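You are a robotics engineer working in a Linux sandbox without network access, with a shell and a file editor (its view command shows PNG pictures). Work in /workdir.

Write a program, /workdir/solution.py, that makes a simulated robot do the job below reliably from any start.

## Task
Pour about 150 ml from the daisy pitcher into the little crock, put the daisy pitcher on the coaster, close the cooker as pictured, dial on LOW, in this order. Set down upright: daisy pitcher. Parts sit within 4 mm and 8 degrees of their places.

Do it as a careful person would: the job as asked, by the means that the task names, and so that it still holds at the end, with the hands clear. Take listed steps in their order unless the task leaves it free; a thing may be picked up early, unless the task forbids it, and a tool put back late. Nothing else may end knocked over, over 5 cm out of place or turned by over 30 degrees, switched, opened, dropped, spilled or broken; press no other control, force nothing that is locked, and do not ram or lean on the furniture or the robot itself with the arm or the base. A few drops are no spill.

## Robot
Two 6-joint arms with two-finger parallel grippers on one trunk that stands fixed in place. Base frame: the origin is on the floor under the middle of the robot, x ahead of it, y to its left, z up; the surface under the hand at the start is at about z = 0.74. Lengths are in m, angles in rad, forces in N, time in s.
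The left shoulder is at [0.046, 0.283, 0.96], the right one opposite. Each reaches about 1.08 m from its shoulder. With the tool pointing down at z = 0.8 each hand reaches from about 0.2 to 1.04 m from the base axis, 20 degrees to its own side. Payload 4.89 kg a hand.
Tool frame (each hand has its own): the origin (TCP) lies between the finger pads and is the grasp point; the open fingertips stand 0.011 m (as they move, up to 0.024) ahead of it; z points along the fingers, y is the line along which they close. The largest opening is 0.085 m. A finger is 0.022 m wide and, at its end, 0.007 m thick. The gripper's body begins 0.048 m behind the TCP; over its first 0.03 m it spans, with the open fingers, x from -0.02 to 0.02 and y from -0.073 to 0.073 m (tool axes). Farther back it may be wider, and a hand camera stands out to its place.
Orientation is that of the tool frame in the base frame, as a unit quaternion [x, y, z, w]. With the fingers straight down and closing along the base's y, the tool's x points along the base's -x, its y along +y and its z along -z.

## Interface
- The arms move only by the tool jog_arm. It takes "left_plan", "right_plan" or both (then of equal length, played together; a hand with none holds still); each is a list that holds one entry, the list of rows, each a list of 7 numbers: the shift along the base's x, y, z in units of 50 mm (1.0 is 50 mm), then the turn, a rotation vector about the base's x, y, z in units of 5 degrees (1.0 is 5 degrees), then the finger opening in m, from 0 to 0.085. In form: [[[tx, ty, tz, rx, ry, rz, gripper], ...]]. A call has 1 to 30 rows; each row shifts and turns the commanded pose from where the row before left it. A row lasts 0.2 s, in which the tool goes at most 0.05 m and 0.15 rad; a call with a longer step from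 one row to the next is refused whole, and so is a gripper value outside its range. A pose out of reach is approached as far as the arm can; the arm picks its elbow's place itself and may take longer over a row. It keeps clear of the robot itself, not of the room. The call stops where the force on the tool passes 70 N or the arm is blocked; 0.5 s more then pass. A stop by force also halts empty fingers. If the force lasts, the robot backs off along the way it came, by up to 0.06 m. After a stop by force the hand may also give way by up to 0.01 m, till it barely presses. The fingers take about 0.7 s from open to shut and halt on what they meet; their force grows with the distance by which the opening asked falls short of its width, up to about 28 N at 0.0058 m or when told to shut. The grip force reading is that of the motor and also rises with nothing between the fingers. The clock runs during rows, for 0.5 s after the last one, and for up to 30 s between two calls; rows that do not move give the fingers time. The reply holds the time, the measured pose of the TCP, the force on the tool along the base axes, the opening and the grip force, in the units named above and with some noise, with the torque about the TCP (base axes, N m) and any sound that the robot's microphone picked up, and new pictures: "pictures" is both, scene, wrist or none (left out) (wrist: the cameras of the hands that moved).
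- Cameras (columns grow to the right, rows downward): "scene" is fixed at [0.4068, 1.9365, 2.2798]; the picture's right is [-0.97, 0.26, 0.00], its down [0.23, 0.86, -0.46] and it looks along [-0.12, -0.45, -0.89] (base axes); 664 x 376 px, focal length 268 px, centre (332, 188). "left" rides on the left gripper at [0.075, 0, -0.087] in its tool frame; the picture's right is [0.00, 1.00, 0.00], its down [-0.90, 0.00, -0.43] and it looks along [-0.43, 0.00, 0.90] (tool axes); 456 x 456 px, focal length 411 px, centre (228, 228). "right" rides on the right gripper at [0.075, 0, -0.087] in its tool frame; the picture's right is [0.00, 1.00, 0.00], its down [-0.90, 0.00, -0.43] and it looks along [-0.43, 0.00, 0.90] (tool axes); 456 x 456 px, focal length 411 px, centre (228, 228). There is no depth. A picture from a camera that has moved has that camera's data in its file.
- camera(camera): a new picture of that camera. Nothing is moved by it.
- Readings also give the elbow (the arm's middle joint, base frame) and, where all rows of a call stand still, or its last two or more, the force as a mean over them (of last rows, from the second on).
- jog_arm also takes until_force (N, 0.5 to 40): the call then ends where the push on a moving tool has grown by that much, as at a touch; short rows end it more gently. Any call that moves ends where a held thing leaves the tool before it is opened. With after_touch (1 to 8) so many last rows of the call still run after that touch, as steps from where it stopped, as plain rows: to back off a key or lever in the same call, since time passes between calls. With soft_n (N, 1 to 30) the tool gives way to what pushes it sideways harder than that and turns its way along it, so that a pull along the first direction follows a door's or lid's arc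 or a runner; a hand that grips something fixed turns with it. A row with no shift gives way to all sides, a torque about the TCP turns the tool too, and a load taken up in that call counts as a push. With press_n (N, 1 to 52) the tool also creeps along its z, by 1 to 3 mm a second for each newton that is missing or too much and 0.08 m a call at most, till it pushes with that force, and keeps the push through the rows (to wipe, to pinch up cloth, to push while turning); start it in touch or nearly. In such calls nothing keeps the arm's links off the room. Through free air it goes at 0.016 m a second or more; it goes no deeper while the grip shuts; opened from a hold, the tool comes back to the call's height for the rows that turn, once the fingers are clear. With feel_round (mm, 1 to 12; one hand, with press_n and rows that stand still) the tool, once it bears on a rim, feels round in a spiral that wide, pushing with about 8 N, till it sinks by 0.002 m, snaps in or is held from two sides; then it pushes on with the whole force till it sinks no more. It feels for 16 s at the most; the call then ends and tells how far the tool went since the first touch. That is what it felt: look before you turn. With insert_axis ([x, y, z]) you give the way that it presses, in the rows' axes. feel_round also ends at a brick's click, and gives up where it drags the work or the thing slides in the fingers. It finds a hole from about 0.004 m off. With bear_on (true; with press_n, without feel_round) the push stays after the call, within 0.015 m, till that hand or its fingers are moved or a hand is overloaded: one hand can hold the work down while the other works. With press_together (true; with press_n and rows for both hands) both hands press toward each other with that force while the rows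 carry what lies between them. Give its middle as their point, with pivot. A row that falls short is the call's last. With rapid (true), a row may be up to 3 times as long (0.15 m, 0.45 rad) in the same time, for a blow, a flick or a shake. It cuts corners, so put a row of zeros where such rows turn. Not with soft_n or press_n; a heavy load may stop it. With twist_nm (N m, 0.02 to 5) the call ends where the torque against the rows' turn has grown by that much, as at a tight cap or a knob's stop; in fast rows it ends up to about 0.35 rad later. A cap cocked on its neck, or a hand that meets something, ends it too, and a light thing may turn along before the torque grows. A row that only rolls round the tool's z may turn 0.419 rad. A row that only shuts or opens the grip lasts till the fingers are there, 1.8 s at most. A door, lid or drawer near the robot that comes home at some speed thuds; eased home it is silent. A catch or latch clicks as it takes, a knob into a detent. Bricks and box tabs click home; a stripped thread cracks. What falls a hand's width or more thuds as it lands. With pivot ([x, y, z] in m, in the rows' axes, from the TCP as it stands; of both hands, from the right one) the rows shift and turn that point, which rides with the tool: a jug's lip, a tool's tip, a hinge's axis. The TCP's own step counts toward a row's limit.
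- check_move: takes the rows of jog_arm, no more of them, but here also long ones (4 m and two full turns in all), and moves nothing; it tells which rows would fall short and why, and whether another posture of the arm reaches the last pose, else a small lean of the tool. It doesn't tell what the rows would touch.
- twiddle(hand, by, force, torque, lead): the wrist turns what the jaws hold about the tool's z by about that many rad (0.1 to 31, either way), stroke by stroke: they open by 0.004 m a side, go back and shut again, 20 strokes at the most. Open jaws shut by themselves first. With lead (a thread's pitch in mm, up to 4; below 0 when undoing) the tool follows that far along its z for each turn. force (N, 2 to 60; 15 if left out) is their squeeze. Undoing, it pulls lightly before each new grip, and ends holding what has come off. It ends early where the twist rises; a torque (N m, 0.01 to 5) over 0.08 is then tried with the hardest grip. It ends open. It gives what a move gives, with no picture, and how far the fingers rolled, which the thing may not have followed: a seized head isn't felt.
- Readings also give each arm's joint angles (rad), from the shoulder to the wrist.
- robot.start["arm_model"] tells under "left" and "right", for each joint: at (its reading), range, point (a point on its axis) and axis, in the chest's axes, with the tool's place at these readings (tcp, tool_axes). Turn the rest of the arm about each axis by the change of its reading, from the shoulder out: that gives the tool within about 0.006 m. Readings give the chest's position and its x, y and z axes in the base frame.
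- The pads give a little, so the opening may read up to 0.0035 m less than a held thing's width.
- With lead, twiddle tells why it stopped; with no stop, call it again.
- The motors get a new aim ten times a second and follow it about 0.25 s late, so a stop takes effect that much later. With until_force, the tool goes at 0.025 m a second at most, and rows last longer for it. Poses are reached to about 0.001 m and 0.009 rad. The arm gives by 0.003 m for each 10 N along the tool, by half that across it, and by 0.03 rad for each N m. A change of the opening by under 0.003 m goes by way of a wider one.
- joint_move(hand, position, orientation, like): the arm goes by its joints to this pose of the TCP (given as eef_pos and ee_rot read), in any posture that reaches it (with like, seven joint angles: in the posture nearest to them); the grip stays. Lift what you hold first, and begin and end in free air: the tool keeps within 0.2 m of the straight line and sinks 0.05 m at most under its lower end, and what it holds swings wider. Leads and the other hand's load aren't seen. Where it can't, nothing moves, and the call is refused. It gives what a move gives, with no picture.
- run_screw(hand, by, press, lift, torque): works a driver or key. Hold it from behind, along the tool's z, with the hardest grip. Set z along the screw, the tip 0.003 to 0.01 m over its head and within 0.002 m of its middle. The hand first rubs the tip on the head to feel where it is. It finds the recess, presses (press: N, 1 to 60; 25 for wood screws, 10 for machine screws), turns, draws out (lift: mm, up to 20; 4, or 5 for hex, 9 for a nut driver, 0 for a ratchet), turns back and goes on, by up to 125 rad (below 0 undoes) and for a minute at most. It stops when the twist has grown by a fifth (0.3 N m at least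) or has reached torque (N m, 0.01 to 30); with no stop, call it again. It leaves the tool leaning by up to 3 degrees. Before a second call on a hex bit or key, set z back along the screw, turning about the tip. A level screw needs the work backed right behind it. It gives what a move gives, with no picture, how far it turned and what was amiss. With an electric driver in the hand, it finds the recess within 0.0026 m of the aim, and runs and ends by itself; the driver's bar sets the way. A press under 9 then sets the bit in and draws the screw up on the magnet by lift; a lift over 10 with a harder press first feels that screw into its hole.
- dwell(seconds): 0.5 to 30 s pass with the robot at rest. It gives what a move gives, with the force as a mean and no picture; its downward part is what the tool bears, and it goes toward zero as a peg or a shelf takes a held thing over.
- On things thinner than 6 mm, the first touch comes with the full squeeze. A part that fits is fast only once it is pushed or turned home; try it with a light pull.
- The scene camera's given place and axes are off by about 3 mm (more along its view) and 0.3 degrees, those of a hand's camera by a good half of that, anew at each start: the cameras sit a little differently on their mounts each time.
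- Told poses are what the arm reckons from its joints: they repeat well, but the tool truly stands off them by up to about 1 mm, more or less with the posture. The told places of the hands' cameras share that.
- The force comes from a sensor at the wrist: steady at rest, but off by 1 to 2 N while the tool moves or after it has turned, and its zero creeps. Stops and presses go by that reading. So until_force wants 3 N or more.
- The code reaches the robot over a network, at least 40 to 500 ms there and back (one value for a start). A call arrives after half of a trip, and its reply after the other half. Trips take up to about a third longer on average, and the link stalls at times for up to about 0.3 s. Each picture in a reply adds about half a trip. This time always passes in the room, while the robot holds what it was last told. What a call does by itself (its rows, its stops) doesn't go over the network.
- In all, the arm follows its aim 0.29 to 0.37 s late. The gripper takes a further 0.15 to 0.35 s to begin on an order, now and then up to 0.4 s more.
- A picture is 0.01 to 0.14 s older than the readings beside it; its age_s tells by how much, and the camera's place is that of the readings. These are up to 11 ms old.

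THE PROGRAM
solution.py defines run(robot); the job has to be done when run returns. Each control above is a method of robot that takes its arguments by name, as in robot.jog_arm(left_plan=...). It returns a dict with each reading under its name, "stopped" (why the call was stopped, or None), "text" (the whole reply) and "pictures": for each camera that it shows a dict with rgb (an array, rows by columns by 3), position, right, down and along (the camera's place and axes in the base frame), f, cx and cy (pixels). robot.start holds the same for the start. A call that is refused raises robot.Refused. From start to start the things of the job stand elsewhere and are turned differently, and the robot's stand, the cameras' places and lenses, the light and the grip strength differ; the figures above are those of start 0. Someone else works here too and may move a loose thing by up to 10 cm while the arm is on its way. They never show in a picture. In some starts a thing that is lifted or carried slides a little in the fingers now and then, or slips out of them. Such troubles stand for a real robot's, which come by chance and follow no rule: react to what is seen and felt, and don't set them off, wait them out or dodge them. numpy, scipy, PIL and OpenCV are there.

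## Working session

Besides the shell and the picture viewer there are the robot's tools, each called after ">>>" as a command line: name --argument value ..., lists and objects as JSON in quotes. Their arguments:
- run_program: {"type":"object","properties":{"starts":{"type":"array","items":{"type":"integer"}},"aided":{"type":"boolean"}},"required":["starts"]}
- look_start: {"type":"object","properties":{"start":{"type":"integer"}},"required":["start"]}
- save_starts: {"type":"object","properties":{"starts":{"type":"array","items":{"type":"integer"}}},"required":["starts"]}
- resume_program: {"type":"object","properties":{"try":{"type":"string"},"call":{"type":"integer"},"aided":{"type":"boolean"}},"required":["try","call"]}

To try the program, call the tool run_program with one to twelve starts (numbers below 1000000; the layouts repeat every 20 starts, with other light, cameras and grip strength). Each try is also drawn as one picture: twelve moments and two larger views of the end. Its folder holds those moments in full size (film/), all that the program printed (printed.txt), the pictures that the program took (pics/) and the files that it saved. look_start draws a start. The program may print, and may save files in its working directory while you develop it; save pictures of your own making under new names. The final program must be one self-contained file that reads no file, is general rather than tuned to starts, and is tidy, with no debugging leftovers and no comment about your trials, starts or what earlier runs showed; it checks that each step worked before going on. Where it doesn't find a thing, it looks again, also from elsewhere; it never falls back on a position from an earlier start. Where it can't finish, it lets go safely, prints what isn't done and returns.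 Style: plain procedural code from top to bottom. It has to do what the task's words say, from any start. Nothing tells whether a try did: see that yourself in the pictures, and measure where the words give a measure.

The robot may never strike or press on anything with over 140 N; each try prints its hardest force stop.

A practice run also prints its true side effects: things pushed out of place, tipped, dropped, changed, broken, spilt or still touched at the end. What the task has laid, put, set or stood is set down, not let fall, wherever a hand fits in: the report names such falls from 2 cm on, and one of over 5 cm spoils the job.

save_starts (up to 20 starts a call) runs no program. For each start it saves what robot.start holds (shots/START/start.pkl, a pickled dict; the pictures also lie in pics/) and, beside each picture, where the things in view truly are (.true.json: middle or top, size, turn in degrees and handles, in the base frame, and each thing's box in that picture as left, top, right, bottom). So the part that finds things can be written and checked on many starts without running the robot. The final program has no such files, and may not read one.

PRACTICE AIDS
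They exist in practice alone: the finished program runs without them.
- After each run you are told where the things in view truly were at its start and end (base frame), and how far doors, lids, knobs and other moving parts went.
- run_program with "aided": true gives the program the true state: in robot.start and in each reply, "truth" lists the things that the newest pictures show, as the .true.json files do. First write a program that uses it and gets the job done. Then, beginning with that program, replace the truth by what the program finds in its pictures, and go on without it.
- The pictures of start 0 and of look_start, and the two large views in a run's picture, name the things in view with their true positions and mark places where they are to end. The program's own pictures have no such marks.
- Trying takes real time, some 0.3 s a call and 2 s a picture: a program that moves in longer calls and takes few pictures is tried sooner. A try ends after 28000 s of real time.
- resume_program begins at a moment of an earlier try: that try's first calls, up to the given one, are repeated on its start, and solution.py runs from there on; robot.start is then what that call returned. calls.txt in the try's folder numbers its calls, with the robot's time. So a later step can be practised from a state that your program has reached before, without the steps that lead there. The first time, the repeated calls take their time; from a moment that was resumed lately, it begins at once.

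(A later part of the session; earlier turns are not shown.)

>>> run_program --starts '[200,202,203,206,208,210,211,215,217,219]'

```text
start 200: the program ran to its end; ended at 564 s after 201 calls; force stops 0; side effects: none; picture: runs/025_start200/film.png
truly, at the start (base frame, m): daisy pitcher middle [0.828, -0.072, 0.8], turned 155.0 degrees; little crock middle [0.718, 0.102, 0.811], turned -135.0 degrees; coaster top [0.799, 0.339, 0.746], turned 45.0 degrees; little slow cooker middle [0.698, 0.123, 0.788], turned -135.0 degrees; lid seal middle [0.561, -0.053, 0.764], turned -138.0 degrees; little cooker lid middle [0.437, 0.055, 0.775], turned -134.0 degrees; dial thermometer middle [0.694, -0.08, 0.755], turned 52.0 degrees
truly, at the end (base frame, m): daisy pitcher middle [0.8, 0.322, 0.806], turned 95.0 degrees; little crock middle [0.717, 0.102, 0.811], turned -135.0 degrees; coaster top [0.799, 0.339, 0.746], turned 45.0 degrees; little slow cooker middle [0.697, 0.123, 0.788], turned -135.0 degrees; little cooker lid middle [0.716, 0.104, 0.871], turned -134.0 degrees; dial thermometer middle [0.717, 0.104, 0.85], turned -136.0 degrees
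truly, parts that move: left lid clip turns from 0 (shut) to 70 (open) degrees: 70 at the start, -0 to 70 on the way, -0 at the end; right lid clip turns from 0 (shut) to 70 (open) degrees: 70 at the start, -0 to 70 on the way, -0 at the end; little cooker dial turns from 0 (shut) to 180 (open) degrees: 0 at the start, 0 to 90.5 on the way, 90.5 at the end
Poured about 148 ml.
The job is done.

start 202: the program ran to its end; ended at 567 s after 194 calls; force stops 0; side effects: none; picture: runs/025_start202/film.png
truly, at the start (base frame, m): daisy pitcher middle [0.609, 0.324, 0.8], turned 95.0 degrees; little crock middle [0.485, 0.38, 0.811], turned -90.0 degrees; coaster top [0.439, 0.637, 0.746], turned 44.0 degrees; little slow cooker middle [0.456, 0.38, 0.788], turned -90.0 degrees; lid seal middle [0.5, 0.129, 0.764], turned -100.0 degrees; little cooker lid middle [0.323, 0.129, 0.775], turned -95.0 degrees; dial thermometer middle [0.66, 0.183, 0.751], turned -147.0 degrees; left lid clip middle [0.485, 0.491, 0.833], turned to 70.0 degrees (shut 0.0, open 70.0)
truly, at the end (base frame, m): daisy pitcher middle [0.448, 0.622, 0.806], turned 120.0 degrees; little crock middle [0.485, 0.38, 0.811], turned -90.0 degrees; coaster top [0.439, 0.637, 0.746], turned 44.0 degrees; little slow cooker middle [0.456, 0.38, 0.788], turned -90.0 degrees; lid seal middle [0.485, 0.381, 0.852], turned -100.0 degrees; little cooker lid middle [0.484, 0.38, 0.871], turned -98.0 degrees; dial thermometer middle [0.483, 0.381, 0.85], turned -89.0 degrees
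truly, parts that move: left lid clip turns from 0 (shut) to 70 (open) degrees: 70 at the start, -0 to 70 on the way, -0 at the end; right lid clip turns from 0 (shut) to 70 (open) degrees: 70 at the start, -0 to 70 on the way, -0 at the end; little cooker dial turns from 0 (shut) to 180 (open) degrees: 0 at the start, 0 to 90.5 on the way, 90.5 at the end
Poured about 149 ml.
The job is done.

start 203: the program ran to its end; ended at 509 s after 171 calls; force stops 0; side effects: none; picture: runs/025_start203/film.png
truly, at the start (base frame, m): daisy pitcher middle [0.835, 0.177, 0.8], turned -137.0 degrees; little crock middle [0.682, 0.067, 0.811], turned -135.0 degrees; coaster top [0.764, 0.304, 0.746], turned 45.0 degrees; little slow cooker middle [0.662, 0.087, 0.788], turned -135.0 degrees; lid seal middle [0.518, -0.126, 0.764], turned -135.0 degrees; little cooker lid middle [0.38, -0.036, 0.775], turned -53.0 degrees; dial thermometer middle [0.679, -0.149, 0.75], turned 19.0 degrees; right lid clip middle [0.604, -0.011, 0.833], turned to 70.0 degrees (shut 0.0, open 70.0); drying board middle [0.493, -0.101, 0.767], turned -135.0 degrees; left lid clip middle [0.76, 0.145, 0.833], turned to 70.0 degrees (shut 0.0, open 70.0)
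truly, at the end (base frame, m): daisy pitcher middle [0.78, 0.309, 0.806], turned -162.0 degrees; little crock middle [0.682, 0.067, 0.811], turned -135.0 degrees; coaster top [0.764, 0.304, 0.746], turned 45.0 degrees; little slow cooker middle [0.662, 0.087, 0.788], turned -135.0 degrees; lid seal middle [0.683, 0.069, 0.852], turned -135.0 degrees; little cooker lid middle [0.682, 0.068, 0.871], turned -52.0 degrees; dial thermometer middle [0.682, 0.068, 0.85], turned -136.0 degrees
truly, parts that move: right lid clip turns from 0 (shut) to 70 (open) degrees: 70 at the start, -0 to 70 on the way, -0 at the end; left lid clip turns from 0 (shut) to 70 (open) degrees: 70 at the start, -0 to 70 on the way, -0 at the end; little cooker dial turns from 0 (shut) to 180 (open) degrees: 0 at the start, 0 to 90.5 on the way, 90.5 at the end
Poured about 148 ml.
The job is done.

start 206: the program ran to its end; ended at 656 s after 227 calls; force stops 0; side effects: none; picture: runs/025_start206/film.png
truly, at the start (base frame, m): daisy pitcher middle [0.895, 0.171, 0.8], turned 154.0 degrees; little crock middle [0.753, 0.067, 0.811], turned -135.0 degrees; coaster top [0.834, 0.304, 0.746], turned 45.0 degrees; little slow cooker middle [0.733, 0.087, 0.788], turned -135.0 degrees; lid seal middle [0.615, -0.108, 0.764], turned -138.0 degrees; little cooker lid middle [0.471, 0.006, 0.775], turned 135.0 degrees; dial thermometer middle [0.658, -0.208, 0.76], turned 148.0 degrees; right lid clip middle [0.675, -0.011, 0.833], turned to 70.0 degrees (shut 0.0, open 70.0); drying board middle [0.592, -0.082, 0.767], turned -138.0 degrees
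truly, at the end (base frame, m): daisy pitcher middle [0.83, 0.286, 0.806], turned 73.0 degrees; little crock middle [0.753, 0.067, 0.811], turned -135.0 degrees; coaster top [0.835, 0.304, 0.746], turned 45.0 degrees; little slow cooker middle [0.733, 0.087, 0.788], turned -135.0 degrees; lid seal middle [0.753, 0.067, 0.852], turned -136.0 degrees; little cooker lid middle [0.752, 0.068, 0.871], turned 135.0 degrees; dial thermometer middle [0.753, 0.067, 0.85], turned -138.0 degrees
truly, parts that move: right lid clip turns from 0 (shut) to 70 (open) degrees: 70 at the start, -0 to 70 on the way, -0 at the end; left lid clip turns from 0 (shut) to 70 (open) degrees: 70 at the start, -0 to 70 on the way, -0 at the end; little cooker dial turns from 0 (shut) to 180 (open) degrees: 0 at the start, 0 to 90.5 on the way, 90.4 at the end
Poured about 147 ml.
The job is done.

start 208: the program ran to its end; ended at 529 s after 192 calls; force stops 0; side effects: spilled 7 ml or g; something was spilt; picture: runs/025_start208/film.png
truly, at the start (base frame, m): daisy pitcher middle [0.82, 0.155, 0.8], turned -153.0 degrees; little crock middle [0.647, 0.032, 0.811], turned -135.0 degrees; coaster top [0.728, 0.269, 0.746], turned 45.0 degrees; little slow cooker middle [0.627, 0.052, 0.788], turned -135.0 degrees; lid seal middle [0.491, -0.155, 0.764], turned -133.0 degrees; little cooker lid middle [0.316, -0.064, 0.774], turned -38.0 degrees; dial thermometer middle [0.44, 0.07, 0.755], turned 144.0 degrees; right lid clip middle [0.569, -0.046, 0.833], turned to 70.0 degrees (shut 0.0, open 70.0)
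truly, at the end (base frame, m): daisy pitcher middle [0.746, 0.272, 0.806], turned -167.0 degrees; little crock middle [0.646, 0.031, 0.811], turned -135.0 degrees; coaster top [0.728, 0.269, 0.746], turned 45.0 degrees; little slow cooker middle [0.626, 0.052, 0.788], turned -135.0 degrees; little cooker lid middle [0.646, 0.033, 0.871], turned -38.0 degrees; dial thermometer middle [0.646, 0.034, 0.85], turned -138.0 degrees
truly, parts that move: right lid clip turns from 0 (shut) to 70 (open) degrees: 70 at the start, -0 to 70 on the way, -0 at the end; left lid clip turns from 0 (shut) to 70 (open) degrees: 70 at the start, -0 to 70 on the way, 0 at the end; little cooker dial turns from 0 (shut) to 180 (open) degrees: 0 at the start, 0 to 90.5 on the way, 90.5 at the end
Trouble: the pitcher slipped out of the fingers.
Poured about 145 ml.
The job is done.

start 210: the program ran to its end; ended at 708 s after 244 calls; force stops 0; side effects: none; picture: runs/025_start210/film.png
truly, at the start (base frame, m): daisy pitcher middle [0.937, 0.099, 0.8], turned -144.0 degrees; little crock middle [0.788, -0.039, 0.811], turned -135.0 degrees; coaster top [0.87, 0.198, 0.746], turned 45.0 degrees; little slow cooker middle [0.768, -0.019, 0.788], turned -135.0 degrees; lid seal middle [0.591, -0.218, 0.764], turned -136.0 degrees; little cooker lid middle [0.439, -0.12, 0.775], turned -77.0 degrees; dial thermometer middle [0.818, -0.207, 0.75], turned 18.0 degrees; right lid clip middle [0.71, -0.117, 0.833], turned to 70.0 degrees (shut 0.0, open 70.0)
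truly, at the end (base frame, m): daisy pitcher middle [0.875, 0.215, 0.806], turned -110.0 degrees; little crock middle [0.788, -0.04, 0.811], turned -135.0 degrees; coaster top [0.87, 0.198, 0.746], turned 45.0 degrees; little slow cooker middle [0.768, -0.019, 0.788], turned -136.0 degrees; lid seal middle [0.789, -0.041, 0.852], turned -137.0 degrees; little cooker lid middle [0.788, -0.04, 0.871], turned -77.0 degrees; dial thermometer middle [0.788, -0.041, 0.85], turned -138.0 degrees
truly, parts that move: right lid clip turns from 0 (shut) to 70 (open) degrees: 70 at the start, -0 to 70 on the way, -0 at the end; left lid clip turns from 0 (shut) to 70 (open) degrees: 70 at the start, -0 to 70 on the way, -0 at the end; little cooker dial turns from 0 (shut) to 180 (open) degrees: 0 at the start, 0 to 90.5 on the way, 90.5 at the end
Trouble: the pitcher has slid in the fingers.
Poured about 145 ml.
The job is done.

start 211: the program ran to its end; ended at 507 s after 187 calls; force stops 0; side effects: none; picture: runs/025_start211/film.png
truly, at the start (base frame, m): daisy pitcher middle [0.852, 0.132, 0.8], turned -125.0 degrees; little crock middle [0.682, -0.004, 0.811], turned -135.0 degrees; coaster top [0.764, 0.233, 0.746], turned 45.0 degrees; little slow cooker middle [0.662, 0.016, 0.788], turned -135.0 degrees; lid seal middle [0.51, -0.179, 0.764], turned -135.0 degrees; little cooker lid middle [0.393, -0.036, 0.775], turned -29.0 degrees; dial thermometer middle [0.703, -0.2, 0.75], turned 161.0 degrees; right lid clip middle [0.604, -0.082, 0.833], turned to 70.0 degrees (shut 0.0, open 70.0); drying board middle [0.485, -0.154, 0.767], turned -135.0 degrees
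truly, at the end (base frame, m): daisy pitcher middle [0.768, 0.25, 0.806], turned -105.0 degrees; little crock middle [0.681, -0.005, 0.811], turned -134.0 degrees; coaster top [0.764, 0.233, 0.746], turned 45.0 degrees; little slow cooker middle [0.661, 0.015, 0.788], turned -134.0 degrees; lid seal middle [0.682, -0.005, 0.852], turned -136.0 degrees; little cooker lid middle [0.68, -0.005, 0.871], turned -29.0 degrees; dial thermometer middle [0.679, -0.005, 0.85], turned -133.0 degrees
truly, parts that move: right lid clip turns from 0 (shut) to 70 (open) degrees: 70 at the start, -0 to 70 on the way, -0 at the end; left lid clip turns from 0 (shut) to 70 (open) degrees: 70 at the start, -0 to 70 on the way, -0 at the end; little cooker dial turns from 0 (shut) to 180 (open) degrees: 0 at the start, 0 to 90.5 on the way, 90.5 at the end
Poured about 151 ml.
The job is done.

start 215: the program ran to its end; ended at 653 s after 220 calls; force stops 0; side effects: none; picture: runs/025_start215/film.png
truly, at the start (base frame, m): daisy pitcher middle [1.007, 0.039, 0.8], turned -129.0 degrees; little crock middle [0.824, -0.004, 0.811], turned -135.0 degrees; coaster top [0.905, 0.233, 0.746], turned 45.0 degrees; little slow cooker middle [0.804, 0.016, 0.788], turned -135.0 degrees; lid seal middle [0.637, -0.179, 0.764], turned -130.0 degrees; little cooker lid middle [0.528, -0.086, 0.775], turned -130.0 degrees; dial thermometer middle [0.794, -0.233, 0.755], turned 120.0 degrees; drying board middle [0.61, -0.156, 0.767], turned -130.0 degrees; right lid clip middle [0.746, -0.082, 0.833], turned to 70.0 degrees (shut 0.0, open 70.0)
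truly, at the end (base frame, m): daisy pitcher middle [0.906, 0.25, 0.806], turned -93.0 degrees; little crock middle [0.823, -0.004, 0.811], turned -135.0 degrees; coaster top [0.905, 0.233, 0.746], turned 45.0 degrees; little slow cooker middle [0.803, 0.016, 0.788], turned -135.0 degrees; lid seal middle [0.823, -0.006, 0.852], turned -130.0 degrees; little cooker lid middle [0.823, -0.005, 0.871], turned -128.0 degrees; dial thermometer middle [0.823, -0.006, 0.85], turned -139.0 degrees
truly, parts that move: right lid clip turns from 0 (shut) to 70 (open) degrees: 70 at the start, -0 to 70 on the way, -0 at the end; left lid clip turns from 0 (shut) to 70 (open) degrees: 70 at the start, -0 to 70 on the way, -0 at the end; little cooker dial turns from 0 (shut) to 180 (open) degrees: 0 at the start, 0 to 90.5 on the way, 90.5 at the end
Poured about 149 ml.
The job is done.

start 217: the program ran to its end; ended at 748 s after 254 calls; force stops 0; side effects: none; picture: runs/025_start217/film.png
truly, at the start (base frame, m): daisy pitcher middle [0.636, 0.191, 0.8], turned -111.0 degrees; little crock middle [0.535, 0.03, 0.811], turned -90.0 degrees; coaster top [0.425, 0.255, 0.746], turned 90.0 degrees; little slow cooker middle [0.507, 0.03, 0.788], turned -90.0 degrees; lid seal middle [0.523, -0.25, 0.764], turned -90.0 degrees; little cooker lid middle [0.34, -0.237, 0.775], turned 47.0 degrees; dial thermometer middle [0.558, -0.052, 0.75], turned 87.0 degrees; left lid clip middle [0.535, 0.14, 0.833], turned to 70.0 degrees (shut 0.0, open 70.0); right lid clip middle [0.535, -0.08, 0.833], turned to 70.0 degrees (shut 0.0, open 70.0); coaster middle [0.425, 0.255, 0.743], turned -90.0 degrees; drying board middle [0.488, -0.25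, 0.767], turned -90.0 degrees; little cooker dial middle [0.433, 0.03, 0.777], turned to 0.0 degrees (shut 0.0, open 180.0)
truly, at the end (base frame, m): daisy pitcher middle [0.431, 0.27, 0.806], turned -117.0 degrees; little crock middle [0.535, 0.03, 0.811], turned -90.0 degrees; coaster top [0.425, 0.255, 0.746], turned 90.0 degrees; little slow cooker middle [0.506, 0.03, 0.788], turned -90.0 degrees; lid seal middle [0.535, 0.031, 0.852], turned -89.0 degrees; little cooker lid middle [0.534, 0.029, 0.871], turned 47.0 degrees; dial thermometer middle [0.534, 0.029, 0.85], turned -90.0 degrees
truly, parts that move: left lid clip turns from 0 (shut) to 70 (open) degrees: 70 at the start, -0 to 70 on the way, -0 at the end; right lid clip turns from 0 (shut) to 70 (open) degrees: 70 at the start, -0 to 70 on the way, -0 at the end; little cooker dial turns from 0 (shut) to 180 (open) degrees: 0 at the start, 0 to 90.5 on the way, 90.5 at the end
Trouble: the thermometer is nowhere to be seen.
Poured about 147 ml.
The job is done.

start 219: the program ran to its end; ended at 529 s after 187 calls; force stops 0; side effects: none; picture: runs/025_start219/film.png
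truly, at the start (base frame, m): daisy pitcher middle [0.837, 0.224, 0.8], turned -131.0 degrees; little crock middle [0.647, 0.032, 0.811], turned -135.0 degrees; coaster top [0.728, 0.269, 0.746], turned 45.0 degrees; little slow cooker middle [0.627, 0.052, 0.788], turned -135.0 degrees; lid seal middle [0.475, -0.143, 0.764], turned -138.0 degrees; little cooker lid middle [0.361, -0.022, 0.775], turned -126.0 degrees; dial thermometer middle [0.716, -0.178, 0.75], turned 149.0 degrees; right lid clip middle [0.569, -0.046, 0.833], turned to 70.0 degrees (shut 0.0, open 70.0); drying board middle [0.451, -0.117, 0.767], turned -138.0 degrees
truly, at the end (base frame, m): daisy pitcher middle [0.734, 0.285, 0.806], turned -106.0 degrees; little crock middle [0.647, 0.031, 0.811], turned -135.0 degrees; coaster top [0.728, 0.269, 0.746], turned 45.0 degrees; little slow cooker middle [0.627, 0.051, 0.788], turned -135.0 degrees; lid seal middle [0.647, 0.031, 0.852], turned -138.0 degrees; little cooker lid middle [0.647, 0.031, 0.871], turned -127.0 degrees; dial thermometer middle [0.646, 0.032, 0.85], turned -135.0 degrees
truly, parts that move: right lid clip turns from 0 (shut) to 70 (open) degrees: 70 at the start, -0 to 70 on the way, -0 at the end; left lid clip turns from 0 (shut) to 70 (open) degrees: 70 at the start, -0 to 70 on the way, -0 at the end; little cooker dial turns from 0 (shut) to 180 (open) degrees: 0 at the start, 0 to 90.5 on the way, 90.5 at the end
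Poured about 149 ml.
The job is done.
```

View /workdir/runs/025_start208/film.png

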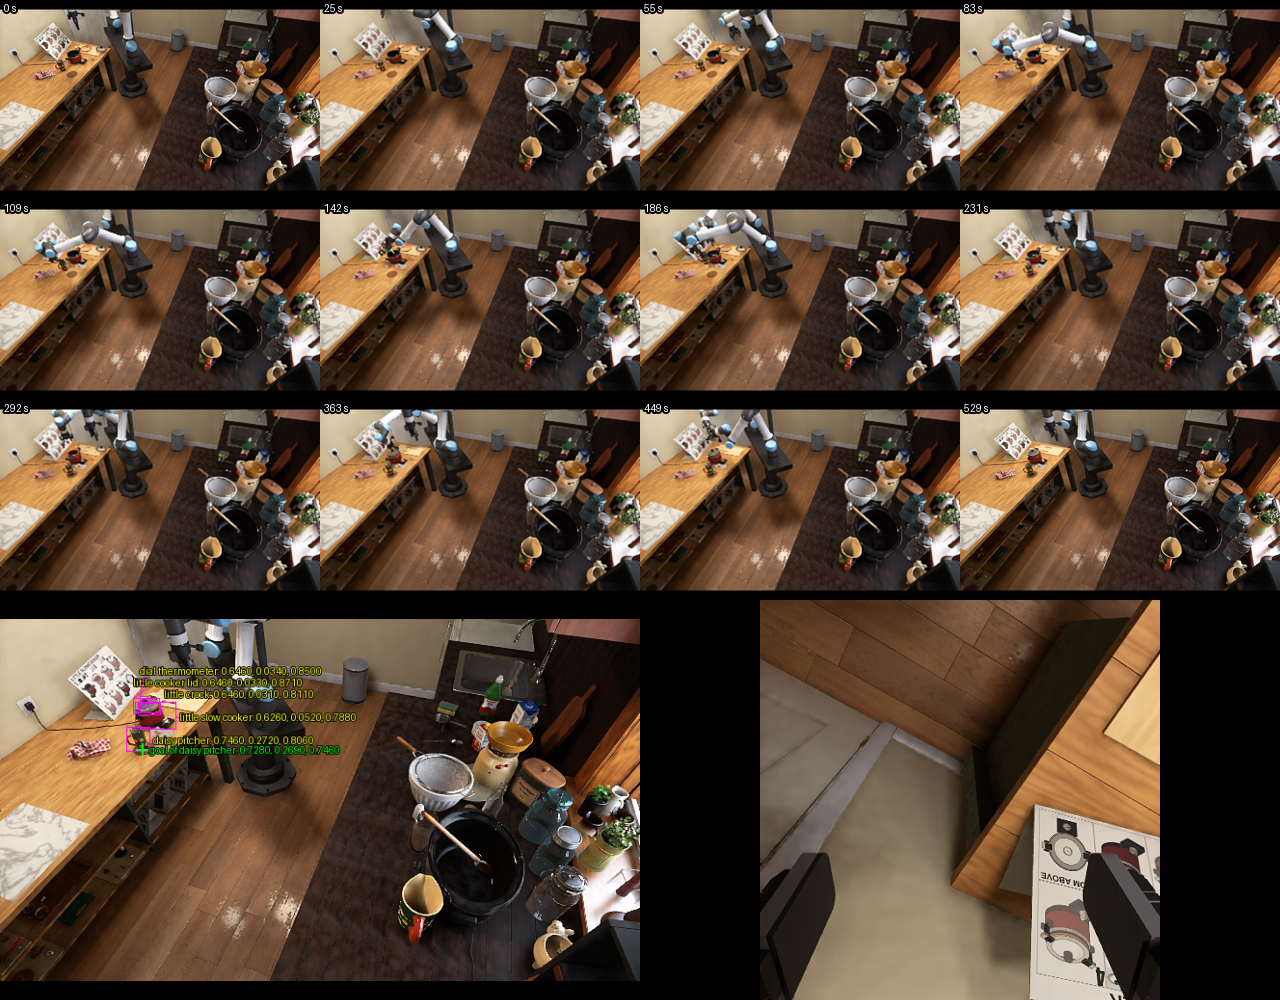

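```bash
cd /workdir; cp solution.py solution_025.py; ls runs/025_start208 runs/025_start208/film; ls runs/025_start208/pics | grep png | head -50 | tr '\n' ' '; head -75 runs/025_start208/calls.txt | cut -c1-170
```

```text
runs/025_start208:
calls.txt
film
film.png
pics
printed.txt
solution.py

runs/025_start208/film:
00_0s.png
01_25s.png
02_55s.png
03_83s.png
04_109s.png
05_142s.png
06_186s.png
07_231s.png
08_292s.png
09_363s.png
10_449s.png
11_529s.png
000_left.png 000_right.png 000_scene.png 005_left.png 007_left.png 010_left.png 013_left.png 016_left.png 018_left.png 022_left.png 025_left.png 028_left.png 031_left.png 035_left.png 037_left.png 040_left.png 043_left.png 048_left.png 051_left.png 053_left.png 056_left.png 058_left.png 065_right.png 069_left.png 071_left.png 072_left.png 074_left.png 077_left.png 079_left.png 080_left.png 082_left.png 085_left.png 090_right.png 095_left.png 100_left.png 103_left.png 105_left.png 108_left.png 114_right.png 121_left.png 122_right.png 129_right.png 132_left.png 138_right.png 145_left.png 146_right.png 153_right.png 155_right.png 161_right.png 169_right.png 1 5.2 s jog_arm
2 11.2 s jog_arm
3 12.1 s jog_arm
4 15.4 s jog_arm
5 16.3 s jog_arm
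6 19.7 s jog_arm
7 20.6 s jog_arm
8 24.7 s jog_arm
9 25.6 s jog_arm
10 32.9 s jog_arm
11 33.8 s jog_arm
12 37.8 s jog_arm
13 38.7 s jog_arm
14 45.2 s jog_arm
15 46.2 s jog_arm
16 55.5 s jog_arm
17 56.4 s jog_arm
18 63.1 s jog_arm
19 64.0 s jog_arm
20 68.5 s jog_arm
21 69.4 s jog_arm
22 77.3 s jog_arm
23 78.8 s jog_arm
24 79.8 s jog_arm
25 82.2 s jog_arm
26 83.1 s jog_arm
27 86.0 s jog_arm
28 87.8 s jog_arm
29 89.8 s jog_arm
30 90.8 s jog_arm
31 93.0 s jog_arm
32 96.7 s jog_arm
33 98.7 s jog_arm
34 99.6 s jog_arm
35 102.5 s jog_arm
36 103.4 s jog_arm
37 105.8 s jog_arm
38 106.7 s jog_arm
39 108.8 s jog_arm
40 109.7 s jog_arm
41 111.7 s jog_arm
42 112.6 s jog_arm
43 114.8 s jog_arm
44 118.0 s jog_arm
45 120.6 s jog_arm
46 125.3 s jog_arm
47 126.2 s jog_arm
48 131.0 s jog_arm
49 132.3 s jog_arm
50 133.2 s jog_arm
51 134.7 s jog_arm
52 137.3 s jog_arm
53 142.3 s jog_arm
54 146.7 s jog_arm
55 152.6 s jog_arm
56 153.5 s jog_arm
57 155.0 s jog_arm
58 157.5 s jog_arm
59 162.6 s jog_arm
60 167.1 s jog_arm
61 172.9 s jog_arm
62 173.8 s jog_arm
63 175.6 s jog_arm
64 178.9 s jog_arm
65 185.7 s jog_arm
66 186.6 s jog_arm
67 193.4 s jog_arm
68 194.6 s jog_arm
69 196.7 s jog_arm
70 197.6 s jog_arm
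71 199.4 s jog_arm
72 201.9 s jog_arm
73 204.0 s jog_arm
74 205.5 s jog_arm
75 206.4 s jog_arm
```

```bash
cd /workdir && python3 - <<'E'
from PIL import Image, ImageDraw
ns=['043_left','048_left','058_left','069_left','071_left','072_left','074_left','077_left','079_left','080_left','082_left','085_left']
W=456
im=Image.new('RGB',(4*W,3*W))
for i,n in enumerate(ns):
    p=Image.open(f'runs/025_start208/pics/{n}.png').convert('RGB').resize((W,W))
    ImageDraw.Draw(p).text((4,4),n,fill=(0,255,0))
    im.paste(p,((i%4)*W,(i//4)*W))
im.save('view/a.png')
E
```

```text
(no output)
```

View /workdir/view/a.png

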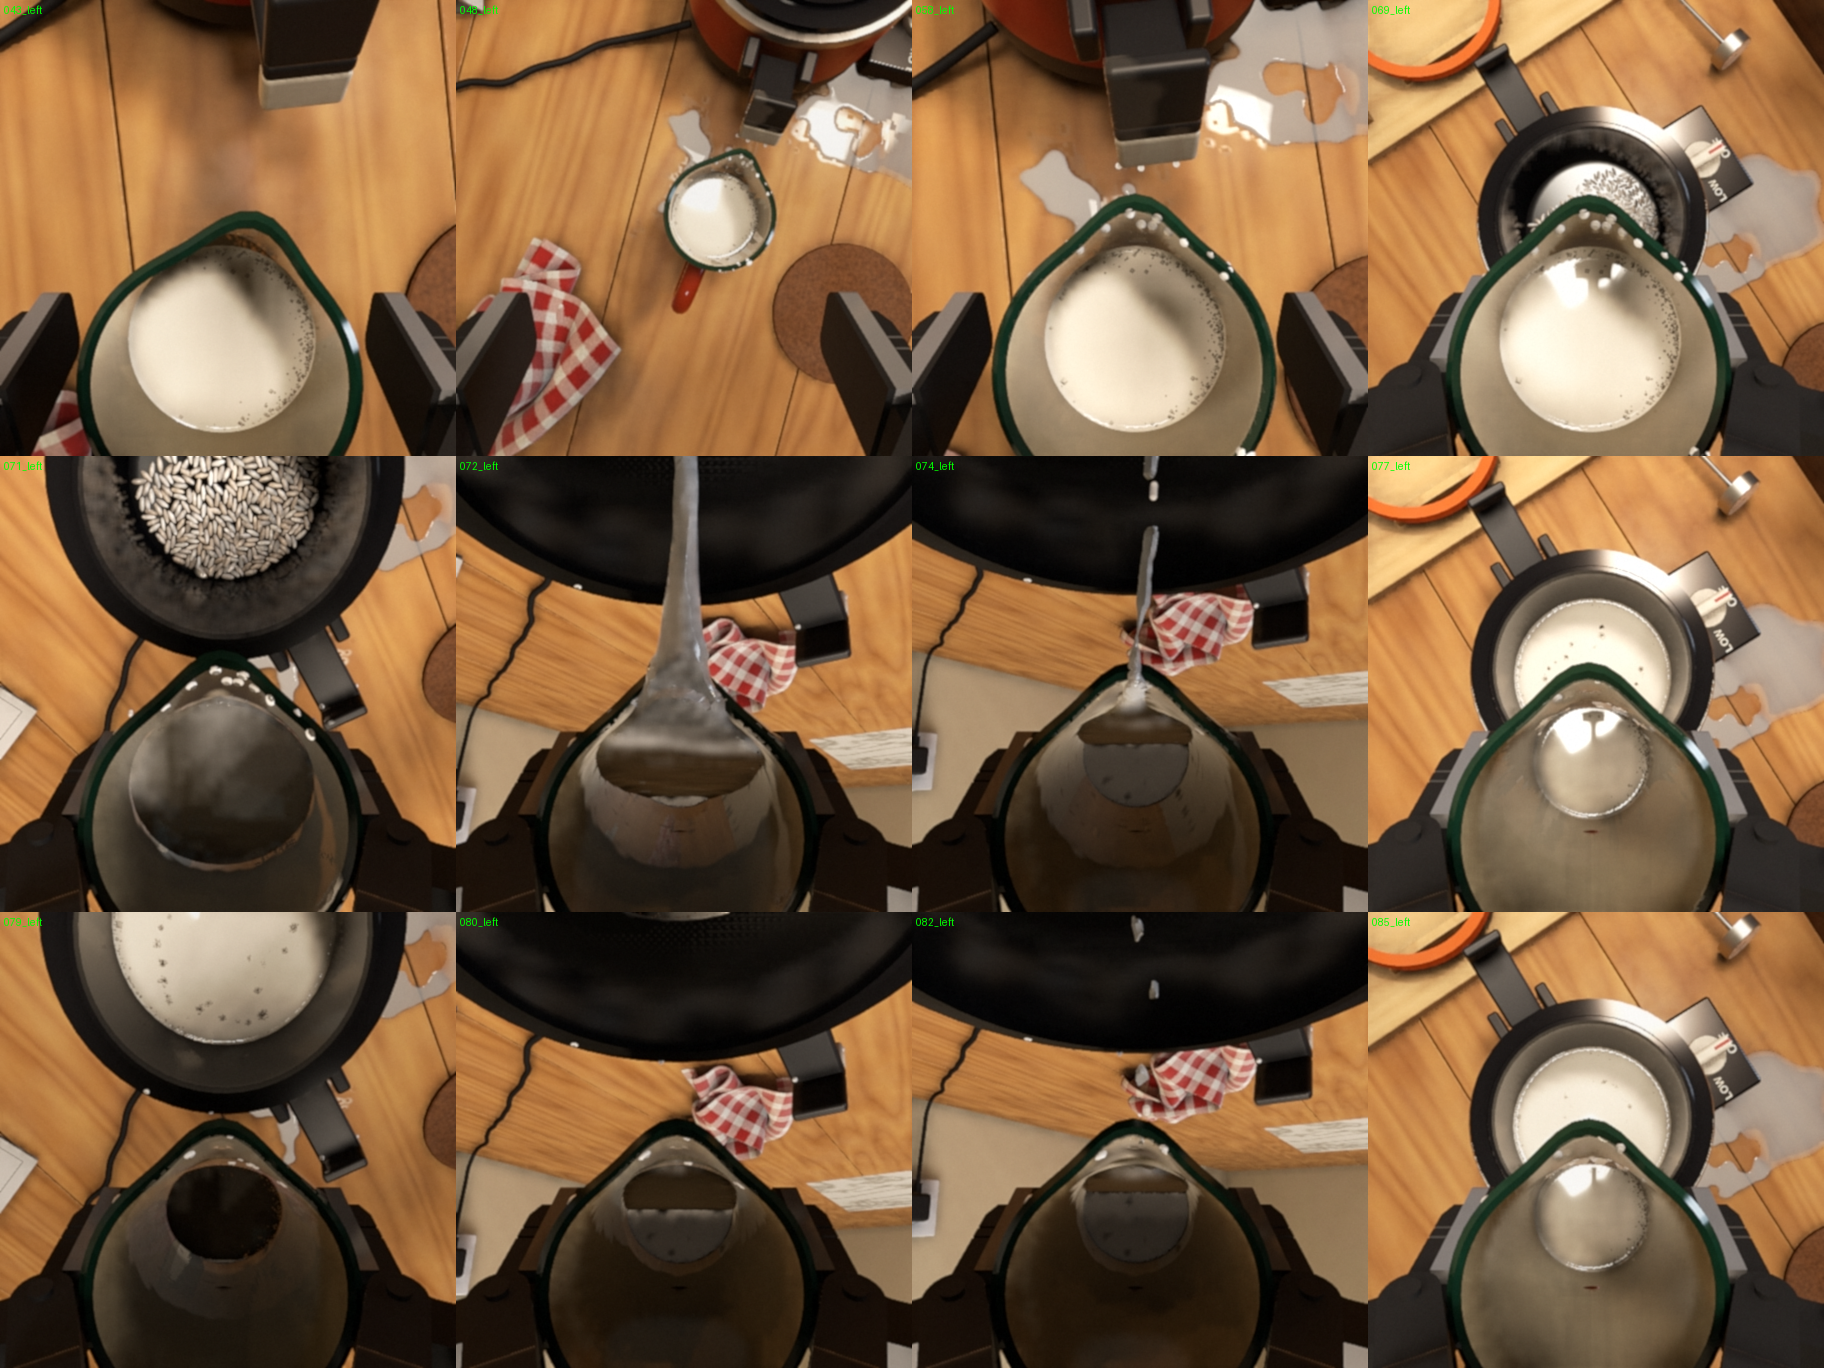

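>>> run_program --starts '[201,204,205,207,209,212,213,214,216,218]'

```text
start 201: the program ran to its end; ended at 576 s after 198 calls; force stops 0; side effects: none; picture: runs/026_start201/film.png
truly, at the start (base frame, m): daisy pitcher middle [0.836, -0.079, 0.8], turned -128.0 degrees; little crock middle [0.647, -0.11, 0.811], turned -135.0 degrees; coaster top [0.728, 0.127, 0.746], turned 45.0 degrees; little slow cooker middle [0.627, -0.09, 0.788], turned -135.0 degrees; lid seal middle [0.462, -0.316, 0.764], turned -135.0 degrees; little cooker lid middle [0.352, -0.18, 0.775], turned -145.0 degrees; dial thermometer middle [0.554, -0.424, 0.755], turned -123.0 degrees; slow cooker leaflet middle [0.824, -0.465, 0.873], turned -150.0 degrees; little cooker dial middle [0.575, -0.038, 0.777], turned to 0.0 degrees (shut 0.0, open 180.0); left lid clip middle [0.725, -0.032, 0.833], turned to 70.0 degrees (shut 0.0, open 70.0); right lid clip middle [0.569, -0.188, 0.833], turned to 70.0 degrees (shut 0.0, open 70.0)
truly, at the end (base frame, m): daisy pitcher middle [0.735, 0.142, 0.806], turned -108.0 degrees; little crock middle [0.647, -0.111, 0.811], turned -136.0 degrees; coaster top [0.728, 0.127, 0.746], turned 45.0 degrees; little slow cooker middle [0.627, -0.09, 0.788], turned -136.0 degrees; lid seal middle [0.647, -0.111, 0.852], turned -135.0 degrees; little cooker lid middle [0.645, -0.112, 0.871], turned -146.0 degrees; dial thermometer middle [0.645, -0.112, 0.85], turned -136.0 degrees
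truly, parts that move: little cooker dial turns from 0 (shut) to 180 (open) degrees: 0 at the start, 0 to 90.5 on the way, 90.5 at the end; left lid clip turns from 0 (shut) to 70 (open) degrees: 70 at the start, -0 to 70 on the way, -0 at the end; right lid clip turns from 0 (shut) to 70 (open) degrees: 70 at the start, -0 to 70 on the way, -0 at the end
Poured about 144 ml.
Trouble: the seal slipped out of the fingers.
Trouble: the seal slipped out of the fingers.
The job is done.

start 204: the program ran to its end; ended at 462 s after 176 calls; force stops 0; side effects: none; picture: runs/026_start204/film.png
truly, at the start (base frame, m): daisy pitcher middle [0.802, 0.125, 0.8], turned -137.0 degrees; little crock middle [0.647, -0.039, 0.811], turned -135.0 degrees; coaster top [0.728, 0.198, 0.746], turned 45.0 degrees; little slow cooker middle [0.627, -0.019, 0.788], turned -135.0 degrees; lid seal middle [0.471, -0.232, 0.764], turned -134.0 degrees; little cooker lid middle [0.36, -0.118, 0.775], turned 133.0 degrees; dial thermometer middle [0.455, 0.026, 0.75], turned -74.0 degrees; right lid clip middle [0.569, -0.117, 0.833], turned to 70.0 degrees (shut 0.0, open 70.0); drying board middle [0.446, -0.207, 0.767], turned -134.0 degrees
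truly, at the end (base frame, m): daisy pitcher middle [0.734, 0.214, 0.806], turned -107.0 degrees; little crock middle [0.646, -0.039, 0.811], turned -135.0 degrees; coaster top [0.728, 0.198, 0.746], turned 45.0 degrees; little slow cooker middle [0.626, -0.019, 0.788], turned -135.0 degrees; lid seal middle [0.647, -0.039, 0.852], turned -132.0 degrees; little cooker lid middle [0.647, -0.039, 0.871], turned 133.0 degrees; dial thermometer middle [0.648, -0.039, 0.85], turned -136.0 degrees
truly, parts that move: right lid clip turns from 0 (shut) to 70 (open) degrees: 70 at the start, -0 to 70 on the way, -0 at the end; left lid clip turns from 0 (shut) to 70 (open) degrees: 70 at the start, -0 to 70 on the way, -0 at the end; little cooker dial turns from 0 (shut) to 180 (open) degrees: 0 at the start, 0 to 90.5 on the way, 90.5 at the end
Poured about 148 ml.
The job is done.

start 205: the program ran to its end; ended at 507 s after 176 calls; force stops 0; side effects: none; picture: runs/026_start205/film.png
truly, at the start (base frame, m): daisy pitcher middle [0.81, 0.103, 0.8], turned 64.0 degrees; little crock middle [0.682, -0.004, 0.811], turned -135.0 degrees; coaster top [0.764, 0.233, 0.746], turned 45.0 degrees; little slow cooker middle [0.662, 0.016, 0.788], turned -135.0 degrees; lid seal middle [0.527, -0.192, 0.764], turned -133.0 degrees; little cooker lid middle [0.428, -0.021, 0.774], turned 156.0 degrees; dial thermometer middle [0.755, -0.172, 0.75], turned 171.0 degrees; right lid clip middle [0.604, -0.082, 0.833], turned to 70.0 degrees (shut 0.0, open 70.0)
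truly, at the end (base frame, m): daisy pitcher middle [0.76, 0.216, 0.806], turned 74.0 degrees; little crock middle [0.682, -0.005, 0.811], turned -135.0 degrees; coaster top [0.764, 0.233, 0.746], turned 45.0 degrees; little slow cooker middle [0.662, 0.016, 0.788], turned -135.0 degrees; lid seal middle [0.682, -0.005, 0.852], turned -133.0 degrees; little cooker lid middle [0.682, -0.005, 0.871], turned 156.0 degrees; dial thermometer middle [0.682, -0.005, 0.85], turned -137.0 degrees
truly, parts that move: right lid clip turns from 0 (shut) to 70 (open) degrees: 70 at the start, -0 to 70 on the way, 0 at the end; left lid clip turns from 0 (shut) to 70 (open) degrees: 70 at the start, -0 to 70 on the way, -0 at the end; little cooker dial turns from 0 (shut) to 180 (open) degrees: 0 at the start, 0 to 90.5 on the way, 90.5 at the end
Poured about 149 ml.
The job is done.

start 207: the program ran to its end; ended at 500 s after 182 calls; force stops 0; side effects: none; picture: runs/026_start207/film.png
truly, at the start (base frame, m): daisy pitcher middle [0.846, 0.256, 0.8], turned -150.0 degrees; little crock middle [0.682, 0.138, 0.811], turned -135.0 degrees; coaster top [0.764, 0.375, 0.746], turned 45.0 degrees; little slow cooker middle [0.662, 0.158, 0.788], turned -135.0 degrees; lid seal middle [0.497, -0.058, 0.764], turned -136.0 degrees; little cooker lid middle [0.368, 0.066, 0.775], turned 129.0 degrees; dial thermometer middle [0.714, -0.027, 0.75], turned 1.0 degrees; right lid clip middle [0.604, 0.06, 0.833], turned to 70.0 degrees (shut 0.0, open 70.0); little cooker dial middle [0.61, 0.21, 0.777], turned to 0.0 degrees (shut 0.0, open 180.0); left lid clip middle [0.76, 0.216, 0.833], turned to 70.0 degrees (shut 0.0, open 70.0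)
truly, at the end (base frame, m): daisy pitcher middle [0.782, 0.38, 0.806], turned -165.0 degrees; little crock middle [0.682, 0.138, 0.811], turned -135.0 degrees; coaster top [0.764, 0.375, 0.746], turned 45.0 degrees; little slow cooker middle [0.662, 0.158, 0.788], turned -135.0 degrees; lid seal middle [0.682, 0.137, 0.852], turned -136.0 degrees; little cooker lid middle [0.683, 0.138, 0.871], turned 129.0 degrees; dial thermometer middle [0.682, 0.138, 0.85], turned -136.0 degrees; second light switch rocker middle [0.757, -0.564, 1.193], turned to 7.0 degrees (shut -7.0, open 7.0); light switch rocker middle [0.776, -0.545, 1.193], turned to 7.0 degrees (shut -7.0, open 7.0)
truly, parts that move: right lid clip turns from 0 (shut) to 70 (open) degrees: 70 at the start, -0 to 70 on the way, -0 at the end; little cooker dial turns from 0 (shut) to 180 (open) degrees: 0 at the start, 0 to 90.4 on the way, 90.4 at the end; left lid clip turns from 0 (shut) to 70 (open) degrees: 70 at the start, -0 to 70 on the way, 0 at the end; second light switch rocker turns from -7 (shut) to 7 (open) degrees: 7 at the start, 7 to 7 on the way, 7 at the end; light switch rocker turns from -7 (shut) to 7 (open) degrees: 7 at the start, 7 to 7 on the way, 7 at the end
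Poured about 149 ml.
The job is done.

start 209: the program ran to its end; ended at 554 s after 184 calls; force stops 0; side effects: none; picture: runs/026_start209/film.png
truly, at the start (base frame, m): daisy pitcher middle [0.867, 0.181, 0.8], turned -121.0 degrees; little crock middle [0.718, 0.032, 0.811], turned -135.0 degrees; coaster top [0.799, 0.269, 0.746], turned 45.0 degrees; little slow cooker middle [0.698, 0.052, 0.788], turned -135.0 degrees; lid seal middle [0.552, -0.125, 0.764], turned -133.0 degrees; little cooker lid middle [0.447, 0.019, 0.775], turned -67.0 degrees; dial thermometer middle [0.803, -0.161, 0.75], turned -32.0 degrees; right lid clip middle [0.64, -0.046, 0.833], turned to 70.0 degrees (shut 0.0, open 70.0); drying board middle [0.527, -0.101, 0.767], turned -133.0 degrees
truly, at the end (base frame, m): daisy pitcher middle [0.803, 0.285, 0.806], turned -104.0 degrees; little crock middle [0.718, 0.031, 0.811], turned -135.0 degrees; coaster top [0.799, 0.269, 0.746], turned 45.0 degrees; little slow cooker middle [0.697, 0.052, 0.788], turned -135.0 degrees; lid seal middle [0.718, 0.031, 0.852], turned -133.0 degrees; little cooker lid middle [0.716, 0.031, 0.871], turned -67.0 degrees; dial thermometer middle [0.716, 0.032, 0.85], turned -135.0 degrees
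truly, parts that move: right lid clip turns from 0 (shut) to 70 (open) degrees: 70 at the start, -0 to 70 on the way, -0 at the end; left lid clip turns from 0 (shut) to 70 (open) degrees: 70 at the start, -0 to 70 on the way, -0 at the end; little cooker dial turns from 0 (shut) to 180 (open) degrees: 0 at the start, 0 to 90.5 on the way, 90.5 at the end
Poured about 146 ml.
The job is done.

start 212: the program ran to its end; ended at 512 s after 185 calls; force stops 0; side effects: none; picture: runs/026_start212/film.png
truly, at the start (base frame, m): daisy pitcher middle [0.833, -0.148, 0.8], turned -9.0 degrees; little crock middle [0.788, 0.032, 0.811], turned -135.0 degrees; coaster top [0.945, 0.227, 0.746], turned 33.0 degrees; little slow cooker middle [0.768, 0.052, 0.788], turned -135.0 degrees; lid seal middle [0.601, -0.158, 0.764], turned -138.0 degrees; little cooker lid middle [0.46, -0.055, 0.775], turned -46.0 degrees; dial thermometer middle [0.759, -0.232, 0.75], turned 118.0 degrees; little cooker dial middle [0.716, 0.104, 0.777], turned to 0.0 degrees (shut 0.0, open 180.0)
truly, at the end (base frame, m): daisy pitcher middle [0.935, 0.214, 0.806], turned 56.0 degrees; little crock middle [0.789, 0.031, 0.811], turned -135.0 degrees; coaster top [0.945, 0.227, 0.746], turned 33.0 degrees; little slow cooker middle [0.768, 0.051, 0.788], turned -135.0 degrees; lid seal middle [0.789, 0.03, 0.852], turned -137.0 degrees; little cooker lid middle [0.788, 0.031, 0.871], turned -42.0 degrees; dial thermometer middle [0.788, 0.03, 0.85], turned -135.0 degrees
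truly, parts that move: little cooker dial turns from 0 (shut) to 180 (open) degrees: 0 at the start, 0 to 90.5 on the way, 90.5 at the end; right lid clip turns from 0 (shut) to 70 (open) degrees: 70 at the start, -0 to 70 on the way, -0 at the end; left lid clip turns from 0 (shut) to 70 (open) degrees: 70 at the start, -0 to 70 on the way, 0 at the end; light switch rocker turns from -7 (shut) to 7 (open) degrees: 7 at the start, 7 to 7 on the way, 7 at the end
Poured about 149 ml.
The job is done.

start 213: the program ran to its end; ended at 568 s after 194 calls; force stops 0; side effects: none; picture: runs/026_start213/film.png
truly, at the start (base frame, m): daisy pitcher middle [0.813, 0.038, 0.8], turned -159.0 degrees; little crock middle [0.647, -0.11, 0.811], turned -135.0 degrees; coaster top [0.728, 0.127, 0.746], turned 45.0 degrees; little slow cooker middle [0.627, -0.09, 0.788], turned -135.0 degrees; lid seal middle [0.501, -0.32, 0.764], turned -129.0 degrees; little cooker lid middle [0.377, -0.193, 0.775], turned -148.0 degrees; dial thermometer middle [0.676, -0.25, 0.75], turned 104.0 degrees; right lid clip middle [0.569, -0.188, 0.833], turned to 70.0 degrees (shut 0.0, open 70.0); left lid clip middle [0.725, -0.032, 0.833], turned to 70.0 degrees (shut 0.0, open 70.0); little cooker dial middle [0.575, -0.038, 0.777], turned to 0.0 degrees (shut 0.0, open 180.0); drying board middle [0.473, -0.298, 0.767], turned -129.0 degrees
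truly, at the end (base frame, m): daisy pitcher middle [0.745, 0.132, 0.806], turned -165.0 degrees; little crock middle [0.646, -0.11, 0.811], turned -135.0 degrees; coaster top [0.728, 0.127, 0.746], turned 45.0 degrees; little slow cooker middle [0.626, -0.089, 0.788], turned -135.0 degrees; lid seal middle [0.646, -0.109, 0.852], turned -88.0 degrees; little cooker lid middle [0.646, -0.108, 0.871], turned -148.0 degrees; dial thermometer middle [0.645, -0.109, 0.85], turned -136.0 degrees; second light switch rocker middle [0.722, -0.812, 1.193], turned to 7.0 degrees (shut -7.0, open 7.0); light switch rocker middle [0.741, -0.793, 1.193], turned to 7.0 degrees (shut -7.0, open 7.0)
truly, parts that move: right lid clip turns from 0 (shut) to 70 (open) degrees: 70 at the start, -0 to 70 on the way, -0 at the end; left lid clip turns from 0 (shut) to 70 (open) degrees: 70 at the start, -0 to 70 on the way, -0 at the end; little cooker dial turns from 0 (shut) to 180 (open) degrees: 0 at the start, 0 to 90.5 on the way, 90.4 at the end; second light switch rocker turns from -7 (shut) to 7 (open) degrees: 7 at the start, 7 to 7 on the way, 7 at the end; light switch rocker turns from -7 (shut) to 7 (open) degrees: 7 at the start, 7 to 7 on the way, 7 at the end
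Poured about 150 ml.
Trouble: the seal slipped out of the fingers.
The job is done.

start 214: the program ran to its end; ended at 507 s after 175 calls; force stops 0; side effects: none; picture: runs/026_start214/film.png
truly, at the start (base frame, m): daisy pitcher middle [0.847, 0.227, 0.8], turned -120.0 degrees; little crock middle [0.647, 0.032, 0.811], turned -135.0 degrees; coaster top [0.728, 0.269, 0.746], turned 45.0 degrees; little slow cooker middle [0.627, 0.052, 0.788], turned -135.0 degrees; lid seal middle [0.464, -0.136, 0.764], turned -130.0 degrees; little cooker lid middle [0.356, 0.027, 0.774], turned -49.0 degrees; dial thermometer middle [0.674, -0.122, 0.75], turned 51.0 degrees; right lid clip middle [0.569, -0.046, 0.833], turned to 70.0 degrees (shut 0.0, open 70.0); left lid clip middle [0.725, 0.11, 0.833], turned to 70.0 degrees (shut 0.0, open 70.0); little cooker dial middle [0.575, 0.104, 0.777], turned to 0.0 degrees (shut 0.0, open 180.0); drying board middle [0.438, -0.114, 0.767], turned -130.0 degrees
truly, at the end (base frame, m): daisy pitcher middle [0.733, 0.284, 0.806], turned -110.0 degrees; little crock middle [0.646, 0.032, 0.811], turned -135.0 degrees; coaster top [0.728, 0.268, 0.746], turned 45.0 degrees; little slow cooker middle [0.626, 0.052, 0.788], turned -135.0 degrees; little cooker lid middle [0.645, 0.033, 0.871], turned -50.0 degrees; dial thermometer middle [0.645, 0.034, 0.85], turned -134.0 degrees; second light switch rocker middle [0.722, -0.67, 1.193], turned to 7.0 degrees (shut -7.0, open 7.0); light switch rocker middle [0.741, -0.651, 1.193], turned to 7.0 degrees (shut -7.0, open 7.0)
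truly, parts that move: right lid clip turns from 0 (shut) to 70 (open) degrees: 70 at the start, -0 to 70 on the way, -0 at the end; left lid clip turns from 0 (shut) to 70 (open) degrees: 70 at the start, -0 to 70 on the way, -0 at the end; little cooker dial turns from 0 (shut) to 180 (open) degrees: 0 at the start, 0 to 90.4 on the way, 90.4 at the end; second light switch rocker turns from -7 (shut) to 7 (open) degrees: 7 at the start, 7 to 7 on the way, 7 at the end; light switch rocker turns from -7 (shut) to 7 (open) degrees: 7 at the start, 7 to 7 on the way, 7 at the end
Poured about 147 ml.
The job is done.

start 216: the program ran to its end; ended at 490 s after 176 calls; force stops 0; side effects: none; picture: runs/026_start216/film.png
truly, at the start (base frame, m): daisy pitcher middle [0.856, 0.175, 0.8], turned -116.0 degrees; little crock middle [0.682, 0.067, 0.811], turned -135.0 degrees; coaster top [0.764, 0.304, 0.746], turned 45.0 degrees; little slow cooker middle [0.662, 0.087, 0.788], turned -135.0 degrees; lid seal middle [0.481, -0.11, 0.764], turned -135.0 degrees; little cooker lid middle [0.38, -0.009, 0.775], turned -135.0 degrees; dial thermometer middle [0.769, -0.127, 0.75], turned -36.0 degrees; right lid clip middle [0.604, -0.011, 0.833], turned to 70.0 degrees (shut 0.0, open 70.0)
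truly, at the end (base frame, m): daisy pitcher middle [0.769, 0.321, 0.806], turned -106.0 degrees; little crock middle [0.682, 0.067, 0.811], turned -135.0 degrees; coaster top [0.764, 0.304, 0.746], turned 45.0 degrees; little slow cooker middle [0.662, 0.087, 0.788], turned -135.0 degrees; lid seal middle [0.682, 0.067, 0.852], turned -134.0 degrees; little cooker lid middle [0.681, 0.067, 0.871], turned -135.0 degrees; dial thermometer middle [0.682, 0.068, 0.85], turned -133.0 degrees
truly, parts that move: right lid clip turns from 0 (shut) to 70 (open) degrees: 70 at the start, -0 to 70 on the way, -0 at the end; left lid clip turns from 0 (shut) to 70 (open) degrees: 70 at the start, -0 to 70 on the way, -0 at the end; little cooker dial turns from 0 (shut) to 180 (open) degrees: 0 at the start, 0 to 90.5 on the way, 90.5 at the end
Poured about 150 ml.
The job is done.

start 218: the program ran to its end; ended at 608 s after 214 calls; force stops 0; side effects: none; picture: runs/026_start218/film.png
truly, at the start (base frame, m): daisy pitcher middle [0.851, 0.133, 0.8], turned -160.0 degrees; little crock middle [0.682, -0.004, 0.811], turned -135.0 degrees; coaster top [0.764, 0.233, 0.746], turned 45.0 degrees; little slow cooker middle [0.662, 0.016, 0.788], turned -135.0 degrees; lid seal middle [0.511, -0.189, 0.764], turned -146.0 degrees; little cooker lid middle [0.402, -0.035, 0.775], turned 110.0 degrees; dial thermometer middle [0.571, -0.319, 0.755], turned -75.0 degrees; right lid clip middle [0.604, -0.082, 0.833], turned to 70.0 degrees (shut 0.0, open 70.0); drying board middle [0.491, -0.16, 0.767], turned -146.0 degrees
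truly, at the end (base frame, m): daisy pitcher middle [0.746, 0.235, 0.806], turned -5.0 degrees; little crock middle [0.682, -0.004, 0.811], turned -136.0 degrees; coaster top [0.764, 0.233, 0.746], turned 45.0 degrees; little slow cooker middle [0.662, 0.016, 0.788], turned -136.0 degrees; lid seal middle [0.682, -0.006, 0.852], turned -146.0 degrees; little cooker lid middle [0.682, -0.005, 0.871], turned 109.0 degrees; dial thermometer middle [0.682, -0.005, 0.85], turned -137.0 degrees
truly, parts that move: right lid clip turns from 0 (shut) to 70 (open) degrees: 70 at the start, -0 to 70 on the way, -0 at the end; left lid clip turns from 0 (shut) to 70 (open) degrees: 70 at the start, -0 to 70 on the way, -0 at the end; little cooker dial turns from 0 (shut) to 180 (open) degrees: 0 at the start, 0 to 90.5 on the way, 90.5 at the end
Poured about 148 ml.
The job is done.
```

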